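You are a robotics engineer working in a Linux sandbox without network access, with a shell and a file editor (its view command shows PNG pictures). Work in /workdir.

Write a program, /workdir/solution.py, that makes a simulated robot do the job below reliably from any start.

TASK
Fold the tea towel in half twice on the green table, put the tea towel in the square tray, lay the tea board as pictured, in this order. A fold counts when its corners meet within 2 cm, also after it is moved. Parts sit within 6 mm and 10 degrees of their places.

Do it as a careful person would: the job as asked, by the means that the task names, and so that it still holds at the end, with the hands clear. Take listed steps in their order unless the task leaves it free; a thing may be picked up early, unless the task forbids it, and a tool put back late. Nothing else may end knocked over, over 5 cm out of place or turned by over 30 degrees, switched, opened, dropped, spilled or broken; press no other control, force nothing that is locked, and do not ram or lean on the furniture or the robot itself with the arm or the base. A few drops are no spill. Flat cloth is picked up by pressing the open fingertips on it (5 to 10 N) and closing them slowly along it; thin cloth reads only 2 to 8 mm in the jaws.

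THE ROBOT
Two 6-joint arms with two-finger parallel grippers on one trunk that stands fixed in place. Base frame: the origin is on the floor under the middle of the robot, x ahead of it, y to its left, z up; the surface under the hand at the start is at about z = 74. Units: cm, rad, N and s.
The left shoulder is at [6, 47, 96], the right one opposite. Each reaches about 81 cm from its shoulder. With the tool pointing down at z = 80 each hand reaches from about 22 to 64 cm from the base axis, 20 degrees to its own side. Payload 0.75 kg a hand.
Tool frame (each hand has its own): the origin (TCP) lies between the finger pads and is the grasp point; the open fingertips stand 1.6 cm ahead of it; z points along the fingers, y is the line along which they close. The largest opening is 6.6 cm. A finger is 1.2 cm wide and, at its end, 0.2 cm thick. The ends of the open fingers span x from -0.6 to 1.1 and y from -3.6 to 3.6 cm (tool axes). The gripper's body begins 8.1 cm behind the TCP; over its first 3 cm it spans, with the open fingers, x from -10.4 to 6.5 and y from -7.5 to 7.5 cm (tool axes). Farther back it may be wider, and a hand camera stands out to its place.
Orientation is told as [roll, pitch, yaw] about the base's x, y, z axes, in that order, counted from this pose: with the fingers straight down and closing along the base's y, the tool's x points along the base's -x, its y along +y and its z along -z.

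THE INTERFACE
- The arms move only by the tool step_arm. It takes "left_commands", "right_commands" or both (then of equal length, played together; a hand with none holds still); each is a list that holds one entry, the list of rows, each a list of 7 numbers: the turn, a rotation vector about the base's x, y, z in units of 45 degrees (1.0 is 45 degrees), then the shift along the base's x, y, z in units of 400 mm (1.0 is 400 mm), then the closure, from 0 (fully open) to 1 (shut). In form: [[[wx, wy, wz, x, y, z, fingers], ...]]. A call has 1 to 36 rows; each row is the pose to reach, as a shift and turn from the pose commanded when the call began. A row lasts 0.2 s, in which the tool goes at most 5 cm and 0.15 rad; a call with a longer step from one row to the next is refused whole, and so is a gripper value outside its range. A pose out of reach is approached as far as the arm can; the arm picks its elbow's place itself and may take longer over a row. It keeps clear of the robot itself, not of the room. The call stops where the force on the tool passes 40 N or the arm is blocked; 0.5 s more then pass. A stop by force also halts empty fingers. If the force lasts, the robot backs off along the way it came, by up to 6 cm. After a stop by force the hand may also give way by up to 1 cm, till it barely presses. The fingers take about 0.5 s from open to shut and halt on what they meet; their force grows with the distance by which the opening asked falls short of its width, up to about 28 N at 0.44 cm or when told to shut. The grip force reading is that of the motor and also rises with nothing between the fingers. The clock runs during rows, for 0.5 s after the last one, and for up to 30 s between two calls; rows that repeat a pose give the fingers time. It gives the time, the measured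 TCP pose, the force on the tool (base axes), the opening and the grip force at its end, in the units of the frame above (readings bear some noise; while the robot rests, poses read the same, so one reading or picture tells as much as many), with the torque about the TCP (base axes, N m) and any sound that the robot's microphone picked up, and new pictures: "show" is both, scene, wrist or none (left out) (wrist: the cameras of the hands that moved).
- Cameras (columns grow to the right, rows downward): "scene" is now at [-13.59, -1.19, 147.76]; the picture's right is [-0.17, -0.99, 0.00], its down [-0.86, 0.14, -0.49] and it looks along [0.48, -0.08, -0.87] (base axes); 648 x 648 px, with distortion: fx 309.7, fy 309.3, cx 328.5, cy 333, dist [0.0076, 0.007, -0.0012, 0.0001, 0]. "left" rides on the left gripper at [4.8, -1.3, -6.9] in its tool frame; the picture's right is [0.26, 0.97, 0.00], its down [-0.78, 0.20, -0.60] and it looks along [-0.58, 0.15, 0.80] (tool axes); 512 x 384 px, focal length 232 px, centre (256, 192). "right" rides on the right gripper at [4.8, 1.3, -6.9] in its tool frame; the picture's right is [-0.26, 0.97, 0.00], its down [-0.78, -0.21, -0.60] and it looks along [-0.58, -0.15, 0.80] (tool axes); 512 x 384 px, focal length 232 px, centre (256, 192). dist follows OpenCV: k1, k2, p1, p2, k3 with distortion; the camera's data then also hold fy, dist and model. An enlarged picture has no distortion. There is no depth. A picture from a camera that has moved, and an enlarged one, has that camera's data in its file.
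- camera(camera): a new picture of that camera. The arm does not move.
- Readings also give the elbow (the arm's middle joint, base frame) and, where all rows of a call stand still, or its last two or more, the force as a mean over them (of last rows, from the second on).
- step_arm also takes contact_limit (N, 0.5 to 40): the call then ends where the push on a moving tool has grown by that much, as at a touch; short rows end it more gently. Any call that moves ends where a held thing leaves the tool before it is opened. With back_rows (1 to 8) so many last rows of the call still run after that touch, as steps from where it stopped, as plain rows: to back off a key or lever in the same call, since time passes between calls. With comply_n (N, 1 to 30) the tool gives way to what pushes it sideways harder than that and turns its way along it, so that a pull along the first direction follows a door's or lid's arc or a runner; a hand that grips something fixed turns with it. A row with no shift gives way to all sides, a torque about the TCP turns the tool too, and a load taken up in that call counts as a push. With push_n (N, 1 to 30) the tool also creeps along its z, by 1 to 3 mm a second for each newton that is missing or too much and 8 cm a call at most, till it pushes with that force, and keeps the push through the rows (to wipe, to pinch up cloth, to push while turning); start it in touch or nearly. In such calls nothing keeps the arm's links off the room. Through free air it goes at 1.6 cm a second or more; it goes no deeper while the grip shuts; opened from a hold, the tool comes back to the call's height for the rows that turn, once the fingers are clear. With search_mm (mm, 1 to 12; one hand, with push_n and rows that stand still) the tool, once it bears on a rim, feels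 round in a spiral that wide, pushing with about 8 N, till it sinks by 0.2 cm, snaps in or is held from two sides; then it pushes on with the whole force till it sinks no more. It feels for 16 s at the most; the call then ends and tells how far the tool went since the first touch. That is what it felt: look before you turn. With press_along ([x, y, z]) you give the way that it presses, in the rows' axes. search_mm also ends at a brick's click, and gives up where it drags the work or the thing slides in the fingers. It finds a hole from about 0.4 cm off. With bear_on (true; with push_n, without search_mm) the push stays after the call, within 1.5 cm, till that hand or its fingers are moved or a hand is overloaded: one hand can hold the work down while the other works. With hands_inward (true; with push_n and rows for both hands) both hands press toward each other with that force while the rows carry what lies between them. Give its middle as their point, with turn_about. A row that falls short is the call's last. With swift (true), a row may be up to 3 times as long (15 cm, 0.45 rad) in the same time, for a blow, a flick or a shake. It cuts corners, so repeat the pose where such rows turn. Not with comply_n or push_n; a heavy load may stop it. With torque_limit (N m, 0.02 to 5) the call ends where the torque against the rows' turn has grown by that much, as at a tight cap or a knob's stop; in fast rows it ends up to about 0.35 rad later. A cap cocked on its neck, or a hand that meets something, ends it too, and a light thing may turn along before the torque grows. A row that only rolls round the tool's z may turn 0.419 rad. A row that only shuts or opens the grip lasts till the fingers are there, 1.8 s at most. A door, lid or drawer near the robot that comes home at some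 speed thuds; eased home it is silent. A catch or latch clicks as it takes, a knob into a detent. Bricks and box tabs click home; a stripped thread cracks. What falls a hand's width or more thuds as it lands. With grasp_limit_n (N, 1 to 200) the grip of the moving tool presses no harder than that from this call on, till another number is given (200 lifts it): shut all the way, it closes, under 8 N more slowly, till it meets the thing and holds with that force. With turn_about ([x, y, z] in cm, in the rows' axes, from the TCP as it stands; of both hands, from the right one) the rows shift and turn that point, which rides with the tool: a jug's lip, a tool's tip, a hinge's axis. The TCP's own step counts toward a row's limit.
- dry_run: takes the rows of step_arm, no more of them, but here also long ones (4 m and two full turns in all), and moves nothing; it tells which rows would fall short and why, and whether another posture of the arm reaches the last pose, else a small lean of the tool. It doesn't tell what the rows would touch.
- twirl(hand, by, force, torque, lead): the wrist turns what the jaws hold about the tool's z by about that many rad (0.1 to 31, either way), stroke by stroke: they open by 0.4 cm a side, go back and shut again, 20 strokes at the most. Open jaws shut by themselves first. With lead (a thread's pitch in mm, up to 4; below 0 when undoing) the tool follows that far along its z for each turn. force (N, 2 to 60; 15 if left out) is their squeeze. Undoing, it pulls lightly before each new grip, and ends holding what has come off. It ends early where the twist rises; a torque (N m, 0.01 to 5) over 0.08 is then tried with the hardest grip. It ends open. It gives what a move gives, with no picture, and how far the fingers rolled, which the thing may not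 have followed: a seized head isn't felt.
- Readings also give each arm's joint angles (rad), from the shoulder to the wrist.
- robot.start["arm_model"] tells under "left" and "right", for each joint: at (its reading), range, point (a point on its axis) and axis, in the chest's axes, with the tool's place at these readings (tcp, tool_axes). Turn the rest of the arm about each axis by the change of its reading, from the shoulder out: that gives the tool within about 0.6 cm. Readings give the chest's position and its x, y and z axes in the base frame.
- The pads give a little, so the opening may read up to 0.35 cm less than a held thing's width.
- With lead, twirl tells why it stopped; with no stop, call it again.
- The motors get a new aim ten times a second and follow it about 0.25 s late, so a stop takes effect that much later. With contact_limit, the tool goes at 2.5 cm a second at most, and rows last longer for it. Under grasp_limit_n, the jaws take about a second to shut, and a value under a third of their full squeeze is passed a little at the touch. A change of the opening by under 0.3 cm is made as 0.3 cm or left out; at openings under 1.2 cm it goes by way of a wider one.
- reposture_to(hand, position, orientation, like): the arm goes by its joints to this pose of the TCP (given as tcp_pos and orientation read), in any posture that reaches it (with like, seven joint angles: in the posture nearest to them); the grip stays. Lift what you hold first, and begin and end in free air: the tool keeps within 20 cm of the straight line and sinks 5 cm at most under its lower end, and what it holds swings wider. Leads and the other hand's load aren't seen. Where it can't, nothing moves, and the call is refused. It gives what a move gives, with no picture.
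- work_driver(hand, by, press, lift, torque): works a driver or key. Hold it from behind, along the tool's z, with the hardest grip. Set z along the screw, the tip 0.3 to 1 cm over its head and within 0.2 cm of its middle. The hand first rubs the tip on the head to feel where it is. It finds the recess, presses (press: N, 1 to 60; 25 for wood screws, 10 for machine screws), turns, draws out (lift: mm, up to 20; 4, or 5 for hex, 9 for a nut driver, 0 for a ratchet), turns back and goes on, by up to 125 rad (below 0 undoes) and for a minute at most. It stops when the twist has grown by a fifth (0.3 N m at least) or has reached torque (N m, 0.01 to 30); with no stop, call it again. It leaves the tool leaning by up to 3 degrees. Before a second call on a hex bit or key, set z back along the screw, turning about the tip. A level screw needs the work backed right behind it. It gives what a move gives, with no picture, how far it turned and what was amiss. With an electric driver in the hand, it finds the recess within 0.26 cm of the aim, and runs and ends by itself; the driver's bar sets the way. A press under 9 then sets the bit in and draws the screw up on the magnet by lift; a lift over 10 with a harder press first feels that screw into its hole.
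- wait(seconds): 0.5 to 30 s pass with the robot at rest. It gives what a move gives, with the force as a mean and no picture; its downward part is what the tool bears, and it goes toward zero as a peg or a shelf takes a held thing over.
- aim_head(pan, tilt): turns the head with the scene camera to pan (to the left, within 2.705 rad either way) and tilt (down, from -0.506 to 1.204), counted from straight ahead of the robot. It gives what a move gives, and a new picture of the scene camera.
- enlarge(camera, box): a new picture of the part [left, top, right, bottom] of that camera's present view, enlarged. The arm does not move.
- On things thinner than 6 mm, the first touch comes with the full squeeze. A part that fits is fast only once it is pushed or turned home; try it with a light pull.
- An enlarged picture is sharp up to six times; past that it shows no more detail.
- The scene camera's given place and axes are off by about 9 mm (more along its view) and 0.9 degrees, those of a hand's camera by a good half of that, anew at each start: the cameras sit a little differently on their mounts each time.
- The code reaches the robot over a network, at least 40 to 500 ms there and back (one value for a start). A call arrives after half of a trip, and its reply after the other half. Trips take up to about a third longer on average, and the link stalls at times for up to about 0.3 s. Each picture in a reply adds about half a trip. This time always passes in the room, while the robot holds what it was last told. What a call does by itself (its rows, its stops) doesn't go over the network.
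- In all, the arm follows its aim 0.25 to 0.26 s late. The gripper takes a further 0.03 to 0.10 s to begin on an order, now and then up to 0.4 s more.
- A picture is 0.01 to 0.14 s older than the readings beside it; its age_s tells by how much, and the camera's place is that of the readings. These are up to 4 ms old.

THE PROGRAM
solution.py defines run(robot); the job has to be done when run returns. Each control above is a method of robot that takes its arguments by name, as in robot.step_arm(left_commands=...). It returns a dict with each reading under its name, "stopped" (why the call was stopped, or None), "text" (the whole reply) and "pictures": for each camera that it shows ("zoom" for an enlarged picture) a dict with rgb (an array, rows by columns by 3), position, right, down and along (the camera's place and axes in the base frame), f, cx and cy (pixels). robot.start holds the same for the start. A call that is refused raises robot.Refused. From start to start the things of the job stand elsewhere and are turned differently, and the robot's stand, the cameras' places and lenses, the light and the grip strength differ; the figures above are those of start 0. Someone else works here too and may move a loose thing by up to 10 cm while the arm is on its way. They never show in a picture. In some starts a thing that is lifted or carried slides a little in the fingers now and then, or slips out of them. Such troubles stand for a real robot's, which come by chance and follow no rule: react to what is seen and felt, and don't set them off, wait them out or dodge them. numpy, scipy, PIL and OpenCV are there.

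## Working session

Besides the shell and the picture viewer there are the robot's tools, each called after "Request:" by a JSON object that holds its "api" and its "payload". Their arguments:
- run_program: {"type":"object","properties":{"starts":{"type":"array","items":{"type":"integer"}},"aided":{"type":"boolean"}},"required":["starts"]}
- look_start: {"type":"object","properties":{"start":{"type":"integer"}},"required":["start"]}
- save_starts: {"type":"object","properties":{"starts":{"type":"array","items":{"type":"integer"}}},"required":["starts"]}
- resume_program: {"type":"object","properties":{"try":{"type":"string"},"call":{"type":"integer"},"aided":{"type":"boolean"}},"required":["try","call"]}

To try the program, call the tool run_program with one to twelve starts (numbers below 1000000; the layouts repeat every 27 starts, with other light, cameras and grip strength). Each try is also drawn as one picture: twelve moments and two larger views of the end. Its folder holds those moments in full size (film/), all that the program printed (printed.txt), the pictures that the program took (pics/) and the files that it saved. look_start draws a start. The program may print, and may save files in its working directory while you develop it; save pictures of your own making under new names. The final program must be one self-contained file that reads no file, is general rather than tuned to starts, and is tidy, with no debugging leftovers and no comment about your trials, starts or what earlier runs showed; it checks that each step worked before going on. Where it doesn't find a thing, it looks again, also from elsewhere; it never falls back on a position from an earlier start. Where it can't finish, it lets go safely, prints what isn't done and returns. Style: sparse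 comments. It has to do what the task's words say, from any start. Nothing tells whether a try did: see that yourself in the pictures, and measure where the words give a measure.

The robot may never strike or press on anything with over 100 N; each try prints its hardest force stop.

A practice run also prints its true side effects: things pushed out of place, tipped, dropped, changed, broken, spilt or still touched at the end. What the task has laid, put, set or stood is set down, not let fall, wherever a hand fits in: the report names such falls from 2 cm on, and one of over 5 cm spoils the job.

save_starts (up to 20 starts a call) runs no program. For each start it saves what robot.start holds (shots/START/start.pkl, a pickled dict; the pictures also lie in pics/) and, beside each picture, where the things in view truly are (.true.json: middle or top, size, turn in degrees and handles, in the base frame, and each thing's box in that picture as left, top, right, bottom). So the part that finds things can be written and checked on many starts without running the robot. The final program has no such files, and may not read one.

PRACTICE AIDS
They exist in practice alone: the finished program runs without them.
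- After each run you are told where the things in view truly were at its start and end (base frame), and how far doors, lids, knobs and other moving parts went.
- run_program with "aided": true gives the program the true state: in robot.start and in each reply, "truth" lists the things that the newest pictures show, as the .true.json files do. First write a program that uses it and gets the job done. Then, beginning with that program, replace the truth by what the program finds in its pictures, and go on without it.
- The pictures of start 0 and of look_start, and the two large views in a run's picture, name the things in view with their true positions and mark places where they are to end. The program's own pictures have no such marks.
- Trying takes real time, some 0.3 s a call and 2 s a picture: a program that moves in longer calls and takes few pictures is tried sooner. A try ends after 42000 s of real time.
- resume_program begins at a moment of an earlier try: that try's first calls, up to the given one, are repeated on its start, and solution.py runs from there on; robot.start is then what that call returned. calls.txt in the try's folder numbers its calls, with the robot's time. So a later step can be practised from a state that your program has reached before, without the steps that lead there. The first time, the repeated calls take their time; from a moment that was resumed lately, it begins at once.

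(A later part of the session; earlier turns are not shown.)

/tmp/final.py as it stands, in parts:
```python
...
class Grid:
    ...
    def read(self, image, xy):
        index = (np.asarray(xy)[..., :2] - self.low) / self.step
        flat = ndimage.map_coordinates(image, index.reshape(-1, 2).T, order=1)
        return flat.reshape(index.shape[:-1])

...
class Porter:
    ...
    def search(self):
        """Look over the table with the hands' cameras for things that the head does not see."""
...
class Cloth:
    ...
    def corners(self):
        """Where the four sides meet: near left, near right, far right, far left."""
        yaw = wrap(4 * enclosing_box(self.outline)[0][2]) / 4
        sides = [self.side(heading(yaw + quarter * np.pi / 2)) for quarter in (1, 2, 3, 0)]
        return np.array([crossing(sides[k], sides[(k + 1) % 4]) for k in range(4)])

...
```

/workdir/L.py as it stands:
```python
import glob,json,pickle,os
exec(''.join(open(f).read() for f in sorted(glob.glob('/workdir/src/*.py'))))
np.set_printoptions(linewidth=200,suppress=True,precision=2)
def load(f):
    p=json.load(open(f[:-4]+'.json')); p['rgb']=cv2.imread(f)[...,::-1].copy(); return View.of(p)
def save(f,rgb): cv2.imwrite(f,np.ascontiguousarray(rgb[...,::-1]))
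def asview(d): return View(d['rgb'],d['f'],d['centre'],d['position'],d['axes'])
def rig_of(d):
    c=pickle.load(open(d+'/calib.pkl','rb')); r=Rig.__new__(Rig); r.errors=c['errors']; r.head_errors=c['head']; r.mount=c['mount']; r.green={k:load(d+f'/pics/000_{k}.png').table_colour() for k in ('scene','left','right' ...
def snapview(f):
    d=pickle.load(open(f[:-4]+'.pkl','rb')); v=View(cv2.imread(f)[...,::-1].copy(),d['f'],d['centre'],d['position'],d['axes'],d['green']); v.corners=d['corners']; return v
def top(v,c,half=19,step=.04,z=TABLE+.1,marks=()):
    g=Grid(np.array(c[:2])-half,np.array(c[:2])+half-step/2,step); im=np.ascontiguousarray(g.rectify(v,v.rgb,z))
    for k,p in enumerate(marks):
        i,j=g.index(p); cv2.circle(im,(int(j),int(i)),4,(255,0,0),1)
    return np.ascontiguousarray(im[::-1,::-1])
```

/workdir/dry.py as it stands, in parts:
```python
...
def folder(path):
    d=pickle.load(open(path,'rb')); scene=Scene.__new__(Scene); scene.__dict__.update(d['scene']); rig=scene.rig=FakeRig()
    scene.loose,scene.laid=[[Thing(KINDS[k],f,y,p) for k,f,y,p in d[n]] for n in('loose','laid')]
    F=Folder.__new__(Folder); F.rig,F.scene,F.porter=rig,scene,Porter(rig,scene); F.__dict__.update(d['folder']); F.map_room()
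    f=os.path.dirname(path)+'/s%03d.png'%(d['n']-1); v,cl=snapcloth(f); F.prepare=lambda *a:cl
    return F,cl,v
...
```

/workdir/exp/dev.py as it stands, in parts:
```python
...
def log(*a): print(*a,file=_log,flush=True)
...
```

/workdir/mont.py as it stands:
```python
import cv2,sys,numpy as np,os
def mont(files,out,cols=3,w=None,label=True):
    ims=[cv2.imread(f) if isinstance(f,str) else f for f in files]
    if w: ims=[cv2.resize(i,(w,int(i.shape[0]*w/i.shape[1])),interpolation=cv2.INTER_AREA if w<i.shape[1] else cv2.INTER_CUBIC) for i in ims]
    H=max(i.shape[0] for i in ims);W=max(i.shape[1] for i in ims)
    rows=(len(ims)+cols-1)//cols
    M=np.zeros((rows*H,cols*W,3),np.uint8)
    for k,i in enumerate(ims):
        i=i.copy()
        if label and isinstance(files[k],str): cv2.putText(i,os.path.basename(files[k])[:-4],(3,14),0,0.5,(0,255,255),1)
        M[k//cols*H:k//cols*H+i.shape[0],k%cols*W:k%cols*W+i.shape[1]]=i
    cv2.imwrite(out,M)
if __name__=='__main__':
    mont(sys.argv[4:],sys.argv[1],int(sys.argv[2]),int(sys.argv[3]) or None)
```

```bash
cd /workdir; cat seq.py sv.py wm3.py; grep -vE 'SNAP|STATE|observe|in_hand|take |carry |press |@ aim|area' runs/083_start55/log.txt | cut -c1-220 | sed -n 1,70p
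```

```text
# seq.py RUN starts... : rows of top views of the snaps
from L import *
import sys
def snapcloth(f):
    d=pickle.load(open(f[:-4]+'.pkl','rb')); v=snapview(f); o=np.unpackbits(d['others'])[:v.rgb.shape[0]*v.rgb.shape[1]].reshape(v.rgb.shape[:2])>0
    g=np.unpackbits(d['ground'])[:MAP.xy[...,0].size].reshape(MAP.shape)>0 if 'ground' in d else np.ones(MAP.shape,bool)
    return v,Cloth(v,d['middle'],d['floor'],o,g)
def row(d,n,size=260,half=21,skip=0):
    ims=[]
    for f in sorted(glob.glob(d+'/s[0-9]*.png'))[skip:][:n]:
        v=snapview(f); c=v.corners.mean(0) if v.corners is not None else [44,0]
        im=top(v,c,half,2*half/size); im=cv2.resize(im,(size,size)); cv2.putText(im,d.split('start')[1]+':'+os.path.basename(f)[1:-4]+' (%.0f,%.0f)'%tuple(c[:2]),(3,14),0,.45,(255,255,0),1); ims.append(im)
    return np.hstack(ims+[np.zeros((size,size,3),np.uint8)]*(n-len(ims)))
if __name__=='__main__':
    n=int(os.environ.get('N',6)); save('pics/a.png',np.vstack([row(f'runs/{sys.argv[1]}_start{s}',n,int(os.environ.get('S',260)),int(os.environ.get('H',21)),int(os.environ.get('K',0))) for s in sys.argv[2:]]))
# sv.py RUN start:n,n,... ... : top views of numbered snaps with outline fit
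from L import *
import sys
from mont import mont
from seq import snapcloth
run=sys.argv[1]; ims=[]; W=int(os.environ.get('W',330)); H=float(os.environ.get('H',22))
for a in sys.argv[2:]:
    s,ns=a.split(':'); d=f'runs/{run}_start{s}'
    for n in ns.split(','):
        f=glob.glob(d+'/s%03d*.png'%int(n))[0]; v=snapview(f); c=pickle.load(open(f[:-4]+'.pkl','rb')).get('middle',v.corners.mean(0))
        im=cv2.resize(top(v,c,H,2*H/W,marks=v.corners),(W,W)); cv2.putText(im,s+' '+n+' (%.0f,%.0f)'%tuple(c[:2]),(5,16),0,.5,(255,255,0),1); ims.append(im[...,::-1].copy())
mont(ims,'pics/a.png',int(os.environ.get('C',4)))
# wm3.py DIR cols tags... : grid of tagged snaps of one run dir
import sys,glob,cv2,numpy as np,os
d=sys.argv[1]; C=int(sys.argv[2]); W=int(os.environ.get('W',400)); H=W*3//4; ims=[]
for t in sys.argv[3:]:
    f=sorted(glob.glob(f'runs/{d}/s*_{t}.png')) or sorted(glob.glob(f'runs/{d}/{t}.png'))
    if not f: ims.append(np.zeros((H,W,3),np.uint8)); continue
    im=cv2.imread(f[int(os.environ.get('K',0))%len(f)]); h,w=im.shape[:2]
    if t[-1] in 'LRw': im=np.uint8(255*(im[::-1,::-1][h//8:7*h//8,w//8:7*w//8]/255)**.5)
    else: im=im[h//8:7*h//8]
    im=cv2.resize(im,(W,H),interpolation=cv2.INTER_AREA); cv2.putText(im,t,(5,16),0,.55,(0,255,255),2); ims.append(im)
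while len(ims)%C: ims.append(np.zeros((H,W,3),np.uint8))
cv2.imwrite('pics/a.png',np.vstack([np.hstack(ims[i:i+C]) for i in range(0,len(ims),C)]))
adjust [ 44.71 -43.66   4.74] ['s', 'l', 'r'] [0.12 0.22 0.38]
adjust [ 44.06 -43.64   4.72] ['s', 'l', 'r', 'l', 'r'] [0.15 0.44 0.39 0.66 0.34]
adjust [ 43.98 -43.72   4.72] ['s', 'l', 'r', 'l', 'r', 'l', 'r'] [0.14 1.07 0.92 1.13 0.62 0.8  0.9 ]
adjust [ 43.94 -43.63   4.72] ['s', 'l', 'r', 'l', 'r', 'l', 'r', 'l', 'r'] [0.15 1.16 0.94 1.15 0.96 1.18 0.62 0.59 0.82]
adjust [ 43.94 -43.62   4.72] ['s', 'l', 'r', 'l', 'r', 'l', 'r', 'l', 'r', 'l', 'r'] [0.15 1.18 1.17 0.77 0.94 1.44 0.65 0.89 0.88 0.92 1.06]
scene [ 43.94 -43.62   4.72] [56.13 16.24  1.59] [('pot', array([ 71.32, -43.68]), np.float64(1.0)), ('cup stand', array([ 35.64, -24.12]), np.float64(1.0)), ('cup stand', array([31.88, 31.88]), np.float64(0.97)), ('cup'
gauge [-0.14  0.12]
zone [ 44.  -12.4] [40.85 -7.9 ] [ 41.97 -10.9 ]
#24-36 t=64.5 rt=201 set_aside cup stand[ 35.64 -24.12  74.  ]y0.00p0.99 . -> True
#40-52 t=88.1 rt=273 set_aside infuser[ 46.32 -27.2   74.  ]y0.00p0.90 . -> True
#56-69 t=113.6 rt=345 set_aside cup[ 30.6  -11.32  74.  ]y0.00p0.96 . -> True
#73-85 t=136.2 rt=414 set_aside cup[39.4   0.32 74.  ]y0.00p0.95 . -> True
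#91-98 t=157.0 rt=522 fetch  -> True
#104-104 t=161.4 rt=539 lies_flat  1.00 -> False
#104-104 t=161.4 rt=539 lies_flat  1.35 -> False
   plan 22.6 (1, np.False_)
#109 t=175.6 pinch True [('left', array([48.66, -1.95]), 301, 30, 'tip-aim', array([ 0.24, -0.08,  0.36]), 0.2), ('right', array([ 48.44, -13.88]), 77, 36, 'tip-aim', array([-0.2 , -0.2 ,  0.43]), 0.19)]
#111-116 t=186.8 rt=734 stretch  -> 18.65
#117-121 t=202.7 rt=868 unpinch [3. 0.] -> None
#127-127 t=206.9 rt=884 lies_flat  1.10 -> False
   slide [('left', array([33.34,  0.03]), np.float64(0.38), array([-3.14,  0.06])), ('right', array([54.05, -0.36]), np.float64(0.63), array([ 3.14, -0.06]))]
#127-134 t=222.8 rt=962 smooth  {} -> True
#140-140 t=227.0 rt=977 lies_flat  1.10 -> False
   slide [('right', array([ 56.66, -22.86]), np.float64(0.21), array([3.27, 0.17]))]
#140-147 t=240.8 rt=1033 smooth  {frozenset({0, 3}): np.float64(3.6777297058308918)} -> True
#153-153 t=245.1 rt=1049 lies_flat  1.10 -> True
#153-153 t=245.1 rt=1049 lies_flat  1.45 -> True
>>> flat after 4 t 245.1
#153-153 t=245.1 rt=1049 iron  (0,2) 0.90 0.40 -> 
   slide [('left', array([53.27,  0.32]), np.float64(0.52), array([1.18, 1.63])), ('right', array([ 36.73, -22.62]), np.float64(0.0), array([-1.18, -1.63]))]
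#153-166 t=263.1 rt=1119 iron  (3,1) -1.00 1.00 -> 
   before [28.2, 28.2, 28.4, 28.4, 39.9, 40.1]
   halving right 6.099716711572297 (array([43.85, -9.4 , -0.25]), 'right', 0.15, 0.2)
#171 t=278.9 pinch True [('left', array([44.6 ,  1.14]), -82, 22, 'tip-aim', array([ 0.07, -0.09,  0.33]), 0.2), ('right', array([ 47.79, -23.06]), -82, 0, 'tip-aim', array([-0.04,  0.11,  0.23]), 0.24)]
#166-177 t=297.4 rt=1306 fold_once  -> None
LAYERS [3, 0, 1, 2]
   @ stage 1 A(30.7,-0.5,z0.1) T(31.6,0.4,z0.1) U(59.4,-6.6,z0.1) B(58.6,-7.0,z0.1) [-0.4 14.3  0.2 15.4] 0.6 0.9 ev 0.40 corners [[31.3, 1.0], [28.4, -12.6], [56.0, -20.1], [60.0, -6.3]]
>>> fold1 stage 1 1.3 T-A [0.9 0.9] U-B [0.8 0.4]
   turning inf [[31.2, 0.7], [28.3, -13.0], [56.0, -20.5], [59.8, -6.6]] None
   turning 2.1 [[26.6, -0.8], [26.6, -15.0], [55.1, -15.0], [55.1, -0.8]] [('l', 0.65, 0.7, 0.75, np.float64(-1.57), np.float64(-1.77), [0.0, 0.0, 0.0, 0.0]), ('r', 0.73, 0.75, 0.75, np.float64(1.57), np.float64(1.61), [
   slide [('left', array([33.51, -6.07]), np.float64(0.52), array([-3.59, -0.81])), ('right', array([ 50.78, -11.41]), np.float64(0.21), array([-2.8 ,  3.75]))]
#183-190 t=317.1 rt=1395 shift [[ 31.2    0.72]
 [ 28.32 -13.  ]
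 [ 55.99 -20.45]
 [ 59.79  -6.58]] [40.85 -7.9 ] -> True
#183-190 t=317.1 rt=1395 fold_again  4 -> None
   @ stage 1 A(26.1,-1.4,z0.1) T(26.8,-0.2,z0.1) U(55.3,-1.3,z0.2) B(54.7,-1.8,z0.1) [-0.3 14.5  0.1 15.3] 0.6 0.7 ev 0.50 corners [[26.3, 0.0], [26.1, -13.9], [54.8, -15.3], [55.8, -0.9]]
>>> fold2 stage 1 1.4 T-A [0.7 1.2] U-B [0.6 0.5]
   turning 2.5 [[26.3, -0.1], [26.1, -14.2], [54.9, -15.8], [55.7, -1.3]] [('l', 0.57, 0.7, 0.75, np.float64(-1.61), np.float64(-1.65), [0.0, 0.0, 0.1, 0.0]), ('r', 0.73, 0.75, 0.75, np.float64(1.52), np.float64(1.56), [
   turning 2.1 [[26.6, -0.8], [26.6, -15.0], [55.1, -15.0], [55.1, -0.8]] [('l', 0.65, 0.7, 0.75, np.float64(-1.57), np.float64(-1.77), [0.0, 0.0, 0.0, 0.0]), ('r', 0.73, 0.75, 0.75, np.float64(1.57), np.float64(1.61), [
   @ rise jaws 4.81 4.85 tips [41.  -2.8  3.3] [ 40.6 -12.9   4. ] A(26.9,-2.2,z0.1) T(27.6,-0.9,z0.1) U(54.4,-1.2,z0.1) B(53.8,-1.7,z0.1)
   @ in jaws 3.91 3.94 tips [40.5 -4.3  1.5] [ 40.3 -11.4   1.7] A(26.9,-2.2,z0.1) T(27.7,-0.9,z0.1) U(54.3,-1.1,z0.1) B(53.8,-1.6,z0.1)
   jaws [0.26]
   @ took jaws 3.91 0.26 tips [40.5 -4.3  1.5] [ 40.2 -12.6   0.6] A(26.8,-2.2,z0.1) T(27.7,-0.9,z0.1) U(54.3,-1.2,z0.2) B(53.8,-1.6,z0.1)
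>>> jaws [0.17]
   @ took jaws 0.17 0.29 tips [28.7 -2.2  0.5] [ 40.2 -12.7   0.5] A(26.6,-2.4,z0.1) T(27.4,-1.3,z1.2) U(54.4,-1.2,z0.1) B(53.8,-1.6,z0.1)
#196-226 t=358.2 rt=1620 take_end {'left': Page(gather=Grip(xy=array([40.96, -2.63]), yaw=np.f -> None
#196-230 t=366.2 rt=1653 fold_again  8 -> None
   @ stage 1 A(26.6,-2.4,z0.1) T(27.4,-1.0,z0.1) U(54.4,-1.2,z0.1) B(53.8,-1.6,z0.1) [-0.5 13.7  0.4 13.9] 0.7 0.7 ev 0.46 corners [[26.8, -1.4], [26.9, -15.2], [54.8, -15.8], [55.0, -1.2]]
>>> fold2 stage 1 1.6 T-A [0.8 1.4] U-B [0.6 0.4]
   turning 2.2 [[26.8, -1.0], [26.9, -15.5], [54.9, -15.6], [54.9, -1.2]] [('l', 0.65, 0.7, 0.75, np.float64(-1.58), np.float64(-1.78), [0.0, 0.0, 0.0, 0.0]), ('r', 0.73, 0.75, 0.75, np.float64(1.57), np.float64(1.61), [
   turning 2.1 [[26.6, -0.8], [26.6, -15.0], [55.1, -15.0], [55.1, -0.8]] [('l', 0.65, 0.7, 0.75, np.float64(-1.57), np.float64(-1.77), [0.0, 0.0, 0.0, 0.0]), ('r', 0.73, 0.75, 0.75, np.float64(1.57), np.float64(1.61), [
   @ rise jaws 4.79 4.83 tips [40.6 -2.8  2.8] [ 41.  -13.2   4. ] A(27.1,-3.5,z0.1) T(27.8,-2.0,z0.1) U(54.0,-0.7,z0.1) B(53.4,-1.0,z0.1)
   @ in jaws 3.89 3.93 tips [40.5 -4.7  1.5] [ 40.5 -11.8   1.6] A(27.0,-3.5,z0.1) T(27.8,-2.0,z0.1) U(53.7,-0.5,z0.1) B(53.1,-0.9,z0.1)
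   jaws [0.27]
   @ took jaws 3.89 0.27 tips [40.5 -4.8  1.5] [ 40.6 -13.1   0.6] A(27.1,-4.9,z0.1) T(27.8,-3.4,z0.1) U(53.5,-1.2,z0.1) B(53.0,-1.6,z0.1)
>>> jaws [0.0]
   @ took jaws 0.0 0.27 tips [29.3 -3.   0.4] [ 40.6 -13.2   0.5] A(27.1,-4.9,z0.1) T(27.8,-3.4,z0.1) U(53.5,-1.2,z0.1) B(53.0,-1.6,z0.1)
#236-270 t=411.4 rt=1885 take_end {'left': Page(gather=Grip(xy=array([40.84, -3.01]), yaw=np.f -> None
#236-274 t=419.4 rt=1914 fold_again  12 -> None
```

```bash
cd /workdir; cat > f1v.py <<'EOF'
# f1v.py RUN starts... : per fold 1, the flat towel and the strip with true corners
from L import *
import sys,re
from mont import mont
run=sys.argv[1]; ims=[]; W=int(os.environ.get('W',260)); H=19; K=os.environ.get('K')
for s in sys.argv[2:]:
    d=f'runs/{run}_start{s}'; L=open(d+'/log.txt').read().split('\n'); last=None; k=0
    snaps=[(i,int(l[1:].split()[0])) for i,l in enumerate(L) if ' SNAP [' in l and l.startswith('#') and re.search(r'SNAP \[',l)]
    for i,l in enumerate(L):
        if l.startswith('>>> fold1'):
            k+=1
            if K and str(k) not in K: continue
            pre=[n for j,n in snaps if j<i][-2:]
            for n in pre:
                f=d+'/s%03d.png'%n; v=snapview(f); c=v.corners.mean(0) if n==pre[0] else v.corners.mean(0)-[0,6,0]
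                im=cv2.resize(top(v,c,H,H/W,marks=v.corners),(W,W),interpolation=cv2.INTER_AREA); cv2.putText(im,f'{s} {n} '+('' if n==pre[0] else l[16:22]),(5,16),0,.5,(255,255,0),1); ims.append(im[...,::-1].copy())
mont(ims,'pics/a.png',int(os.environ.get('C',6)))
EOF
K=1 python3 f1v.py 083 54 55 59 61 70 71 72 73 74 76 78; grep -h -A3 'before' runs/083_start*/log.txt | grep -E 'before|halving|pinch' | sed -E 's/array//g; s/np.float64//g' | cut -c1-200
```

```text
   before [28.1, 28.2, 28.4, 28.4, 39.8, 40.2]
   halving right 3.155205203984786 (([40.85, -2.4 ,  0.  ]), 'right', 0.15, 0.2)
#191 t=378.9 pinch True [('left', ([44.12,  9.59]), -83, 0, 'tip-aim', ([0.18, 0.16, 0.14]), 0.2), ('right', ([ 46.85, -14.54]), -83, 0, 'tip-aim', ([-0.34, -0.41,  0.2 ]), 0.55)]
   before [27.9, 28.0, 28.2, 28.4, 39.4, 40.1]
   halving right 3.2830616167779083 (([40.85, -2.4 ,  0.  ]), 'right', 0.15, 0.2)
#522 t=1111.8 pinch True [('left', ([44.77,  6.78]), -86, 0, 'tip-aim', ([-0.03,  0.09,  0.13]), 0.22), ('right', ([ 46.56, -17.46]), -86, 0, 'tip-aim', ([-0.18,  0.  ,  0.24]), 0.22)]
   before [28.2, 28.2, 28.4, 28.4, 39.9, 40.1]
   halving right 6.099716711572297 (([43.85, -9.4 , -0.25]), 'right', 0.15, 0.2)
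#171 t=278.9 pinch True [('left', ([44.6 ,  1.14]), -82, 22, 'tip-aim', ([ 0.07, -0.09,  0.33]), 0.2), ('right', ([ 47.79, -23.06]), -82, 0, 'tip-aim', ([-0.04,  0.11,  0.23]), 0.24)]
   before [28.0, 28.1, 28.3, 28.4, 39.8, 40.0]
   halving right 6.3364163055168605 (([ 46.05, -13.7 ,  -0.5 ]), 'right', 0.4, 0.2)
#173 t=294.1 pinch True [('left', ([44.03, -2.18]), -83, 22, 'tip-aim', ([-0.12,  0.3 ,  0.12]), 0.2), ('right', ([ 46.93, -26.44]), -83, 0, 'tip-aim', ([-0.41, -0.22,  0.21]), 0.24)]
   before [25.8, 26.8, 27.8, 28.0, 36.4, 40.1]
   halving right 6.959636489621735 (([ 46.05, -12.2 ,  -0.5 ]), 'right', 0.4, 0.2)
#397 t=679.8 pinch True [('left', ([47.48, -2.43]), -91, 30, 'tip-aim', ([ 0.24, -0.21,  0.2 ]), 0.2), ('right', ([ 42.79, -26.36]), -100, 0, 'tip-aim', ([0.01, 0.  , 0.21]), 0.24)]
   before [28.1, 28.1, 28.2, 28.2, 39.2, 40.5]
   halving right 3.3256891209115844 (([40.5, -0.5,  0. ]), 'right', 0.15, 0.2)
#174 t=282.7 pinch True [('left', ([46.46, 12.88]), -92, 0, 'tip-aim', ([-0.33,  0.35,  0.07]), 0.22), ('right', ([ 45.16, -11.32]), -92, 0, 'tip-aim', ([-0.28, -0.33,  0.28]), 0.22)]
   before [25.7, 26.6, 27.5, 28.5, 36.1, 40.3]
   halving right 3.3207973006439433 (([40.5, -0.5,  0. ]), 'right', 0.15, 0.2)
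#610 t=1036.1 pinch True [('left', ([43.71, 13.22]), -90, 0, 'tip-aim', ([-0.3 ,  0.18,  0.09]), 0.22), ('right', ([ 43.66, -10.5 ]), -90, 0, 'tip-aim', ([0.11, 0.13, 0.29]), 0.19)]
   before [27.5, 27.6, 28.0, 28.0, 38.6, 39.9]
   halving right 4.694162314940568 (([40.85, -5.95,  0.  ]), 'right', 0.15, 0.2)
#633 t=1239.2 pinch True [('left', ([45.19,  6.55]), -96, 12, 'tip-aim', ([-0.19,  0.25,  0.14]), 0.19), ('right', ([ 42.39, -17.47]), -96, 0, 'tip-aim', ([-0.41, -0.22,  0.24]), 0.53)]
   before [27.7, 27.9, 28.2, 28.5, 38.7, 40.6]
   halving right 4.362918758623693 (([42.1 , -3.85,  0.  ]), 'right', 0.15, 0.6)
#237 t=420.6 pinch True [('left', ([46.82,  5.65]), -85, 12, 'tip-aim', ([0.06, 0.35, 0.12]), 0.24), ('right', ([ 48.52, -18.23]), -85, 0, 'tip-aim', ([-0.29, -0.5 ,  0.19]), 0.23)]
   before [27.9, 28.1, 28.4, 28.4, 39.2, 40.5]
   halving right 2.808823952057065 (([42.1 , -2.35,  0.  ]), 'right', 0.15, 0.6)
#554 t=921.4 pinch True [('left', ([47.61,  5.99]), -91, 12, 'tip-aim', ([-0.4 ,  0.21,  0.1 ]), 0.18), ('right', ([ 47.43, -18.41]), -91, 0, 'tip-aim', ([-0.35, -0.2 ,  0.23]), 0.2)]
   before [26.8, 27.2, 27.2, 28.0, 38.3, 38.9]
   halving right 6.32994012301594 (([ 46.  , -11.15,  -0.25]), 'right', 0.4, 0.2)
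#162 t=281.7 pinch True [('left', ([45.39,  0.46]), -93, 22, 'tip-aim', ([ 0.45, -0.2 ,  0.21]), 0.19), ('right', ([ 44.61, -23.64]), -93, 0, 'tip-aim', ([-0.47, -0.06,  0.19]), 0.22)]
   before [27.7, 27.7, 27.9, 28.6, 38.9, 40.1]
   halving right 5.442831381001049 (([41.25, -7.45,  0.  ]), 'right', 0.15, 0.2)
#241 t=445.1 pinch True [('left', ([46.92,  7.17]), -102, 12, 'tip-aim', ([ 0.14, -0.15,  0.15]), 0.17), ('right', ([ 41.17, -16.28]), -102, -12, 'tip-aim', ([-0.32, -0.03,  0.41]), 0.23)]
   before [25.3, 26.4, 27.5, 28.1, 37.6, 38.2]
   halving right 5.61187371232343 (([41.25, -7.45,  0.  ]), 'right', 0.15, 0.2)
#587 t=1137.6 pinch True [('left', ([50.13,  6.3 ]), -99, 22, 'tip-aim', ([ 0.22, -0.1 ,  0.22]), 0.17), ('right', ([ 46.22, -16.9 ]), -99, 0, 'tip-aim', ([0.01, 0.1 , 0.25]), 0.23)]
   before [27.4, 27.9, 28.2, 28.4, 39.5, 39.6]
   halving right 2.897653708888389 (([45.2 , -4.35,  0.  ]), 'right', 0.4, 0.2)
#186 t=350.0 pinch True [('left', ([48.02,  5.47]), -77, 12, 'tip-aim', ([-0.43,  0.19,  0.11]), 0.2), ('right', ([ 53.3 , -18.27]), -77, 0, 'tip-aim', ([0.  , 0.11, 0.29]), 0.22)]
   before [27.4, 27.6, 28.5, 28.5, 38.4, 40.7]
   halving right 2.8496245696827684 (([45.2 , -4.35,  0.  ]), 'right', 0.4, 0.2)
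#481 t=901.0 pinch True [('left', ([45.89,  4.59]), -74, 12, 'tip-aim', ([-0.22,  0.08,  0.11]), 0.22), ('right', ([ 52.76, -18.7 ]), -74, 0, 'tip-aim', ([0.11, 0.02, 0.26]), 0.22)]
   before [28.0, 28.1, 28.4, 28.6, 39.7, 40.3]
   halving right 4.00170612555568 (([41.65, -7.15,  0.  ]), 'right', 0.15, 0.2)
#155 t=251.5 pinch True [('left', ([46.98,  1.37]), -85, 22, 'tip-aim', ([ 0.08, -0.12,  0.26]), 0.23), ('right', ([ 48.54, -22.76]), -85, 0, 'tip-aim', ([0.17, 0.08, 0.2 ]), 0.22)]
   before [28.2, 28.2, 28.5, 28.7, 39.7, 40.5]
   halving right 6.344847792681842 (([ 44.25, -12.6 ,  -0.5 ]), 'right', 0.15, 0.2)
#324 t=502.8 pinch True [('left', ([44.99, -4.64]), -84, 36, 'tip-aim', ([ 0.  , -0.09,  0.34]), 0.22), ('right', ([ 47.29, -29.04]), -84, 0, 'tip-aim', ([-0.3 , -0.26,  0.19]), 0.22)]
   before [26.1, 26.6, 27.3, 27.7, 37.8, 38.4]
   halving right 6.346364704941627 (([ 44.25, -12.6 ,  -0.5 ]), 'right', 0.15, 0.2)
#577 t=957.1 pinch True [('left', ([44.92, -3.77]), -90, 30, 'tip-aim', ([-0.28,  0.04,  0.3 ]), 0.18), ('right', ([ 44.98, -28.1 ]), -90, 0, 'tip-aim', ([-0.51, -0.12,  0.2 ]), 0.22)]
```

View /workdir/pics/a.png

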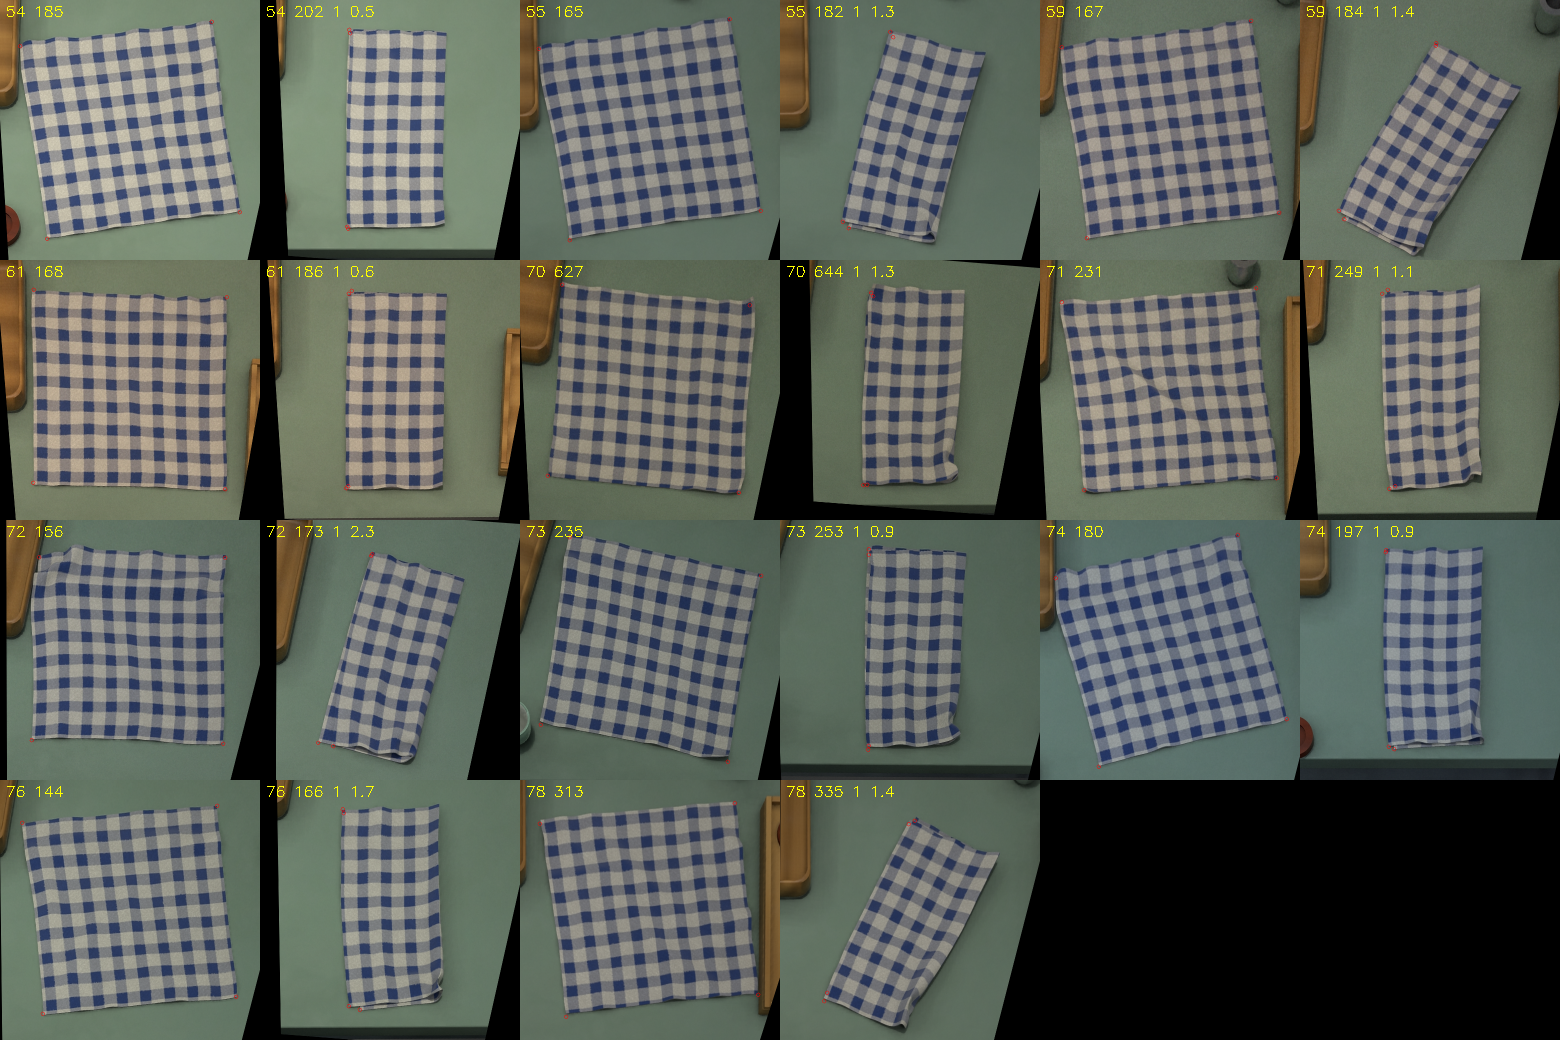

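```bash
cd /workdir; K=1 python3 f1v.py 080 81 82 84 86 99 100 101 105 106 107; grep -h -A3 'before' runs/080_start*/log.txt | grep -E 'before|halving|pinch' | sed -E 's/array//g; s/np.float64//g' | cut -c1-200;  grep -h '>>> fold1' runs/080_start*/log.txt
```

```text
   before [28.1, 28.2, 28.2, 28.4, 39.9, 40.0]
   halving right 5.592968751968111 (([42.35, -8.1 ,  0.  ]), 'right', 0.15, 0.2)
#234 t=449.8 pinch True [('left', ([47.54,  3.91]), -81, 22, 'tip-aim', ([-0.28,  0.05,  0.28]), 0.21), ('right', ([ 50.59, -20.43]), -81, 0, 'tip-aim', ([-0.32,  0.02,  0.23]), 0.21)]
   before [27.1, 27.7, 27.7, 28.5, 38.9, 39.6]
   halving right 4.544290134512243 (([45.2, -4.6,  0. ]), 'right', 0.4, 0.2)
#208 t=429.0 pinch True [('left', ([46.45,  3.11]), -77, 12, 'tip-aim', ([-0.05, -0.18,  0.18]), 0.23), ('right', ([ 52.64, -20.51]), -77, 0, 'tip-aim', ([-0.28, -0.16,  0.23]), 0.21)]
   before [27.0, 27.8, 28.0, 28.5, 38.2, 40.5]
   halving right 6.635494207552579 (([ 44.25, -12.45,  -0.25]), 'right', 0.15, 0.2)
#217 t=347.5 pinch True [('left', ([46.32, -4.41]), -75, 30, 'tip-aim', ([ 0.13, -0.29,  0.2 ]), 0.23), ('right', ([ 52.88, -27.55]), -75, 0, 'tip-aim', ([-0.53, -0.19,  0.21]), 0.23)]
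   before [28.0, 28.1, 28.1, 28.3, 39.3, 40.3]
   halving right 5.301259094793052 (([41.25, -6.7 ,  0.  ]), 'right', 0.15, 0.2)
#191 t=318.5 pinch True [('left', ([46.63,  9.48]), -101, 0, 'tip-aim', ([-0.36,  0.1 ,  0.12]), 0.22), ('right', ([ 41.92, -14.39]), -101, -12, 'tip-aim', ([-0.16, -0.37,  0.49]), 0.22)]
   before [27.7, 27.9, 27.9, 28.4, 38.6, 40.5]
   halving right 2.9122779889952968 (([41.7, -0.5,  0. ]), 'right', 0.15, 0.6)
#172 t=328.7 pinch True [('left', ([44.81, 13.18]), -93, 0, 'tip-aim', ([-0.28,  0.28,  0.04]), 0.21), ('right', ([ 43.01, -10.83]), -93, 0, 'tip-aim', ([-0.4 , -0.13,  0.24]), 0.23)]
   before [27.9, 28.3, 28.5, 28.6, 39.5, 40.6]
   halving right 3.230058892747836 (([40.85, -1.55,  0.  ]), 'right', 0.15, 0.2)
#231 t=424.0 pinch True [('left', ([42.99,  7.57]), -89, 0, 'tip-aim', ([-0.06,  0.3 ,  0.2 ]), 0.29), ('right', ([ 43.32, -16.89]), -89, 0, 'tip-aim', ([ 0.14, -0.02,  0.22]), 0.29)]
   before [28.4, 28.4, 28.5, 28.7, 40.2, 40.4]
   halving right 5.8132412638032855 (([46.  , -9.4 , -0.25]), 'right', 0.15, 0.6)
#184 t=316.0 pinch True [('left', ([43.14,  0.51]), -89, 12, 'tip-aim', ([-0.18,  0.08,  0.23]), 0.23), ('right', ([ 43.55, -24.09]), -89, 0, 'tip-aim', ([-0.31, -0.22,  0.27]), 0.23)]
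   before [28.1, 28.2, 28.4, 28.7, 39.7, 40.5]
   halving right 2.909621945936037 (([41.7, -0.5,  0. ]), 'right', 0.15, 0.6)
#191 t=359.6 pinch True [('left', ([44.65, 14.29]), -93, 0, 'tip-aim', ([-0.  , -0.13,  0.06]), 0.23), ('right', ([ 43.2 , -10.08]), -93, 0, 'tip-aim', ([0.02, 0.2 , 0.2 ]), 0.24)]
   before [28.3, 28.5, 28.6, 28.6, 40.1, 40.5]
   halving right 5.993823251448114 (([ 43.05, -10.3 ,  -0.25]), 'right', 0.15, 0.2)
#178 t=287.5 pinch True [('left', ([42.96, -2.6 ]), -87, 22, 'tip-aim', ([ 0.05, -0.45,  0.16]), 0.22), ('right', ([ 44.11, -27.28]), -87, 0, 'tip-aim', ([0.16, 0.11, 0.2 ]), 0.22)]
   before [27.2, 28.0, 28.1, 28.5, 39.0, 40.1]
   halving right 6.4271101088502265 (([ 44.1 , -10.15,  -0.25]), 'right', 0.15, 0.2)
#175 t=318.4 pinch True [('left', ([44.47, -1.89]), -89, 30, 'tip-aim', ([ 0.33, -0.18,  0.33]), 0.19), ('right', ([ 44.9 , -26.09]), -89, 0, 'tip-aim', ([-0.45, -0.33,  0.22]), 0.54)]
>>> fold1 stage 1 0.7 T-A [0.2 0.5] U-B [0.2 0.4]
>>> fold1 stage 1 3.0 T-A [-2.   2.3] U-B [-0.5  1.3]
>>> fold1 stage 1 2.6 T-A [1.1 1.2] U-B [1.1 2.4]
>>> fold1 stage 1 0.6 T-A [-0.1  0.6] U-B [-0.4  0.2]
>>> fold1 stage 1 0.8 T-A [-0.4  0.7] U-B [-0.2  0.4]
>>> fold1 stage 1 0.8 T-A [-0.3  0.7] U-B [-0.2  0.4]
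>>> fold1 stage 1 0.5 T-A [0.2 0.4] U-B [0.1 0.2]
>>> fold1 stage 1 0.7 T-A [-0.1  0.7] U-B [0.1 0.6]
>>> fold1 stage 1 1.1 T-A [0.7 0.9] U-B [ 0.2 -0.1]
>>> fold1 stage 1 0.5 T-A [ 0.3 -0.1] U-B [0.4 0.2]
```

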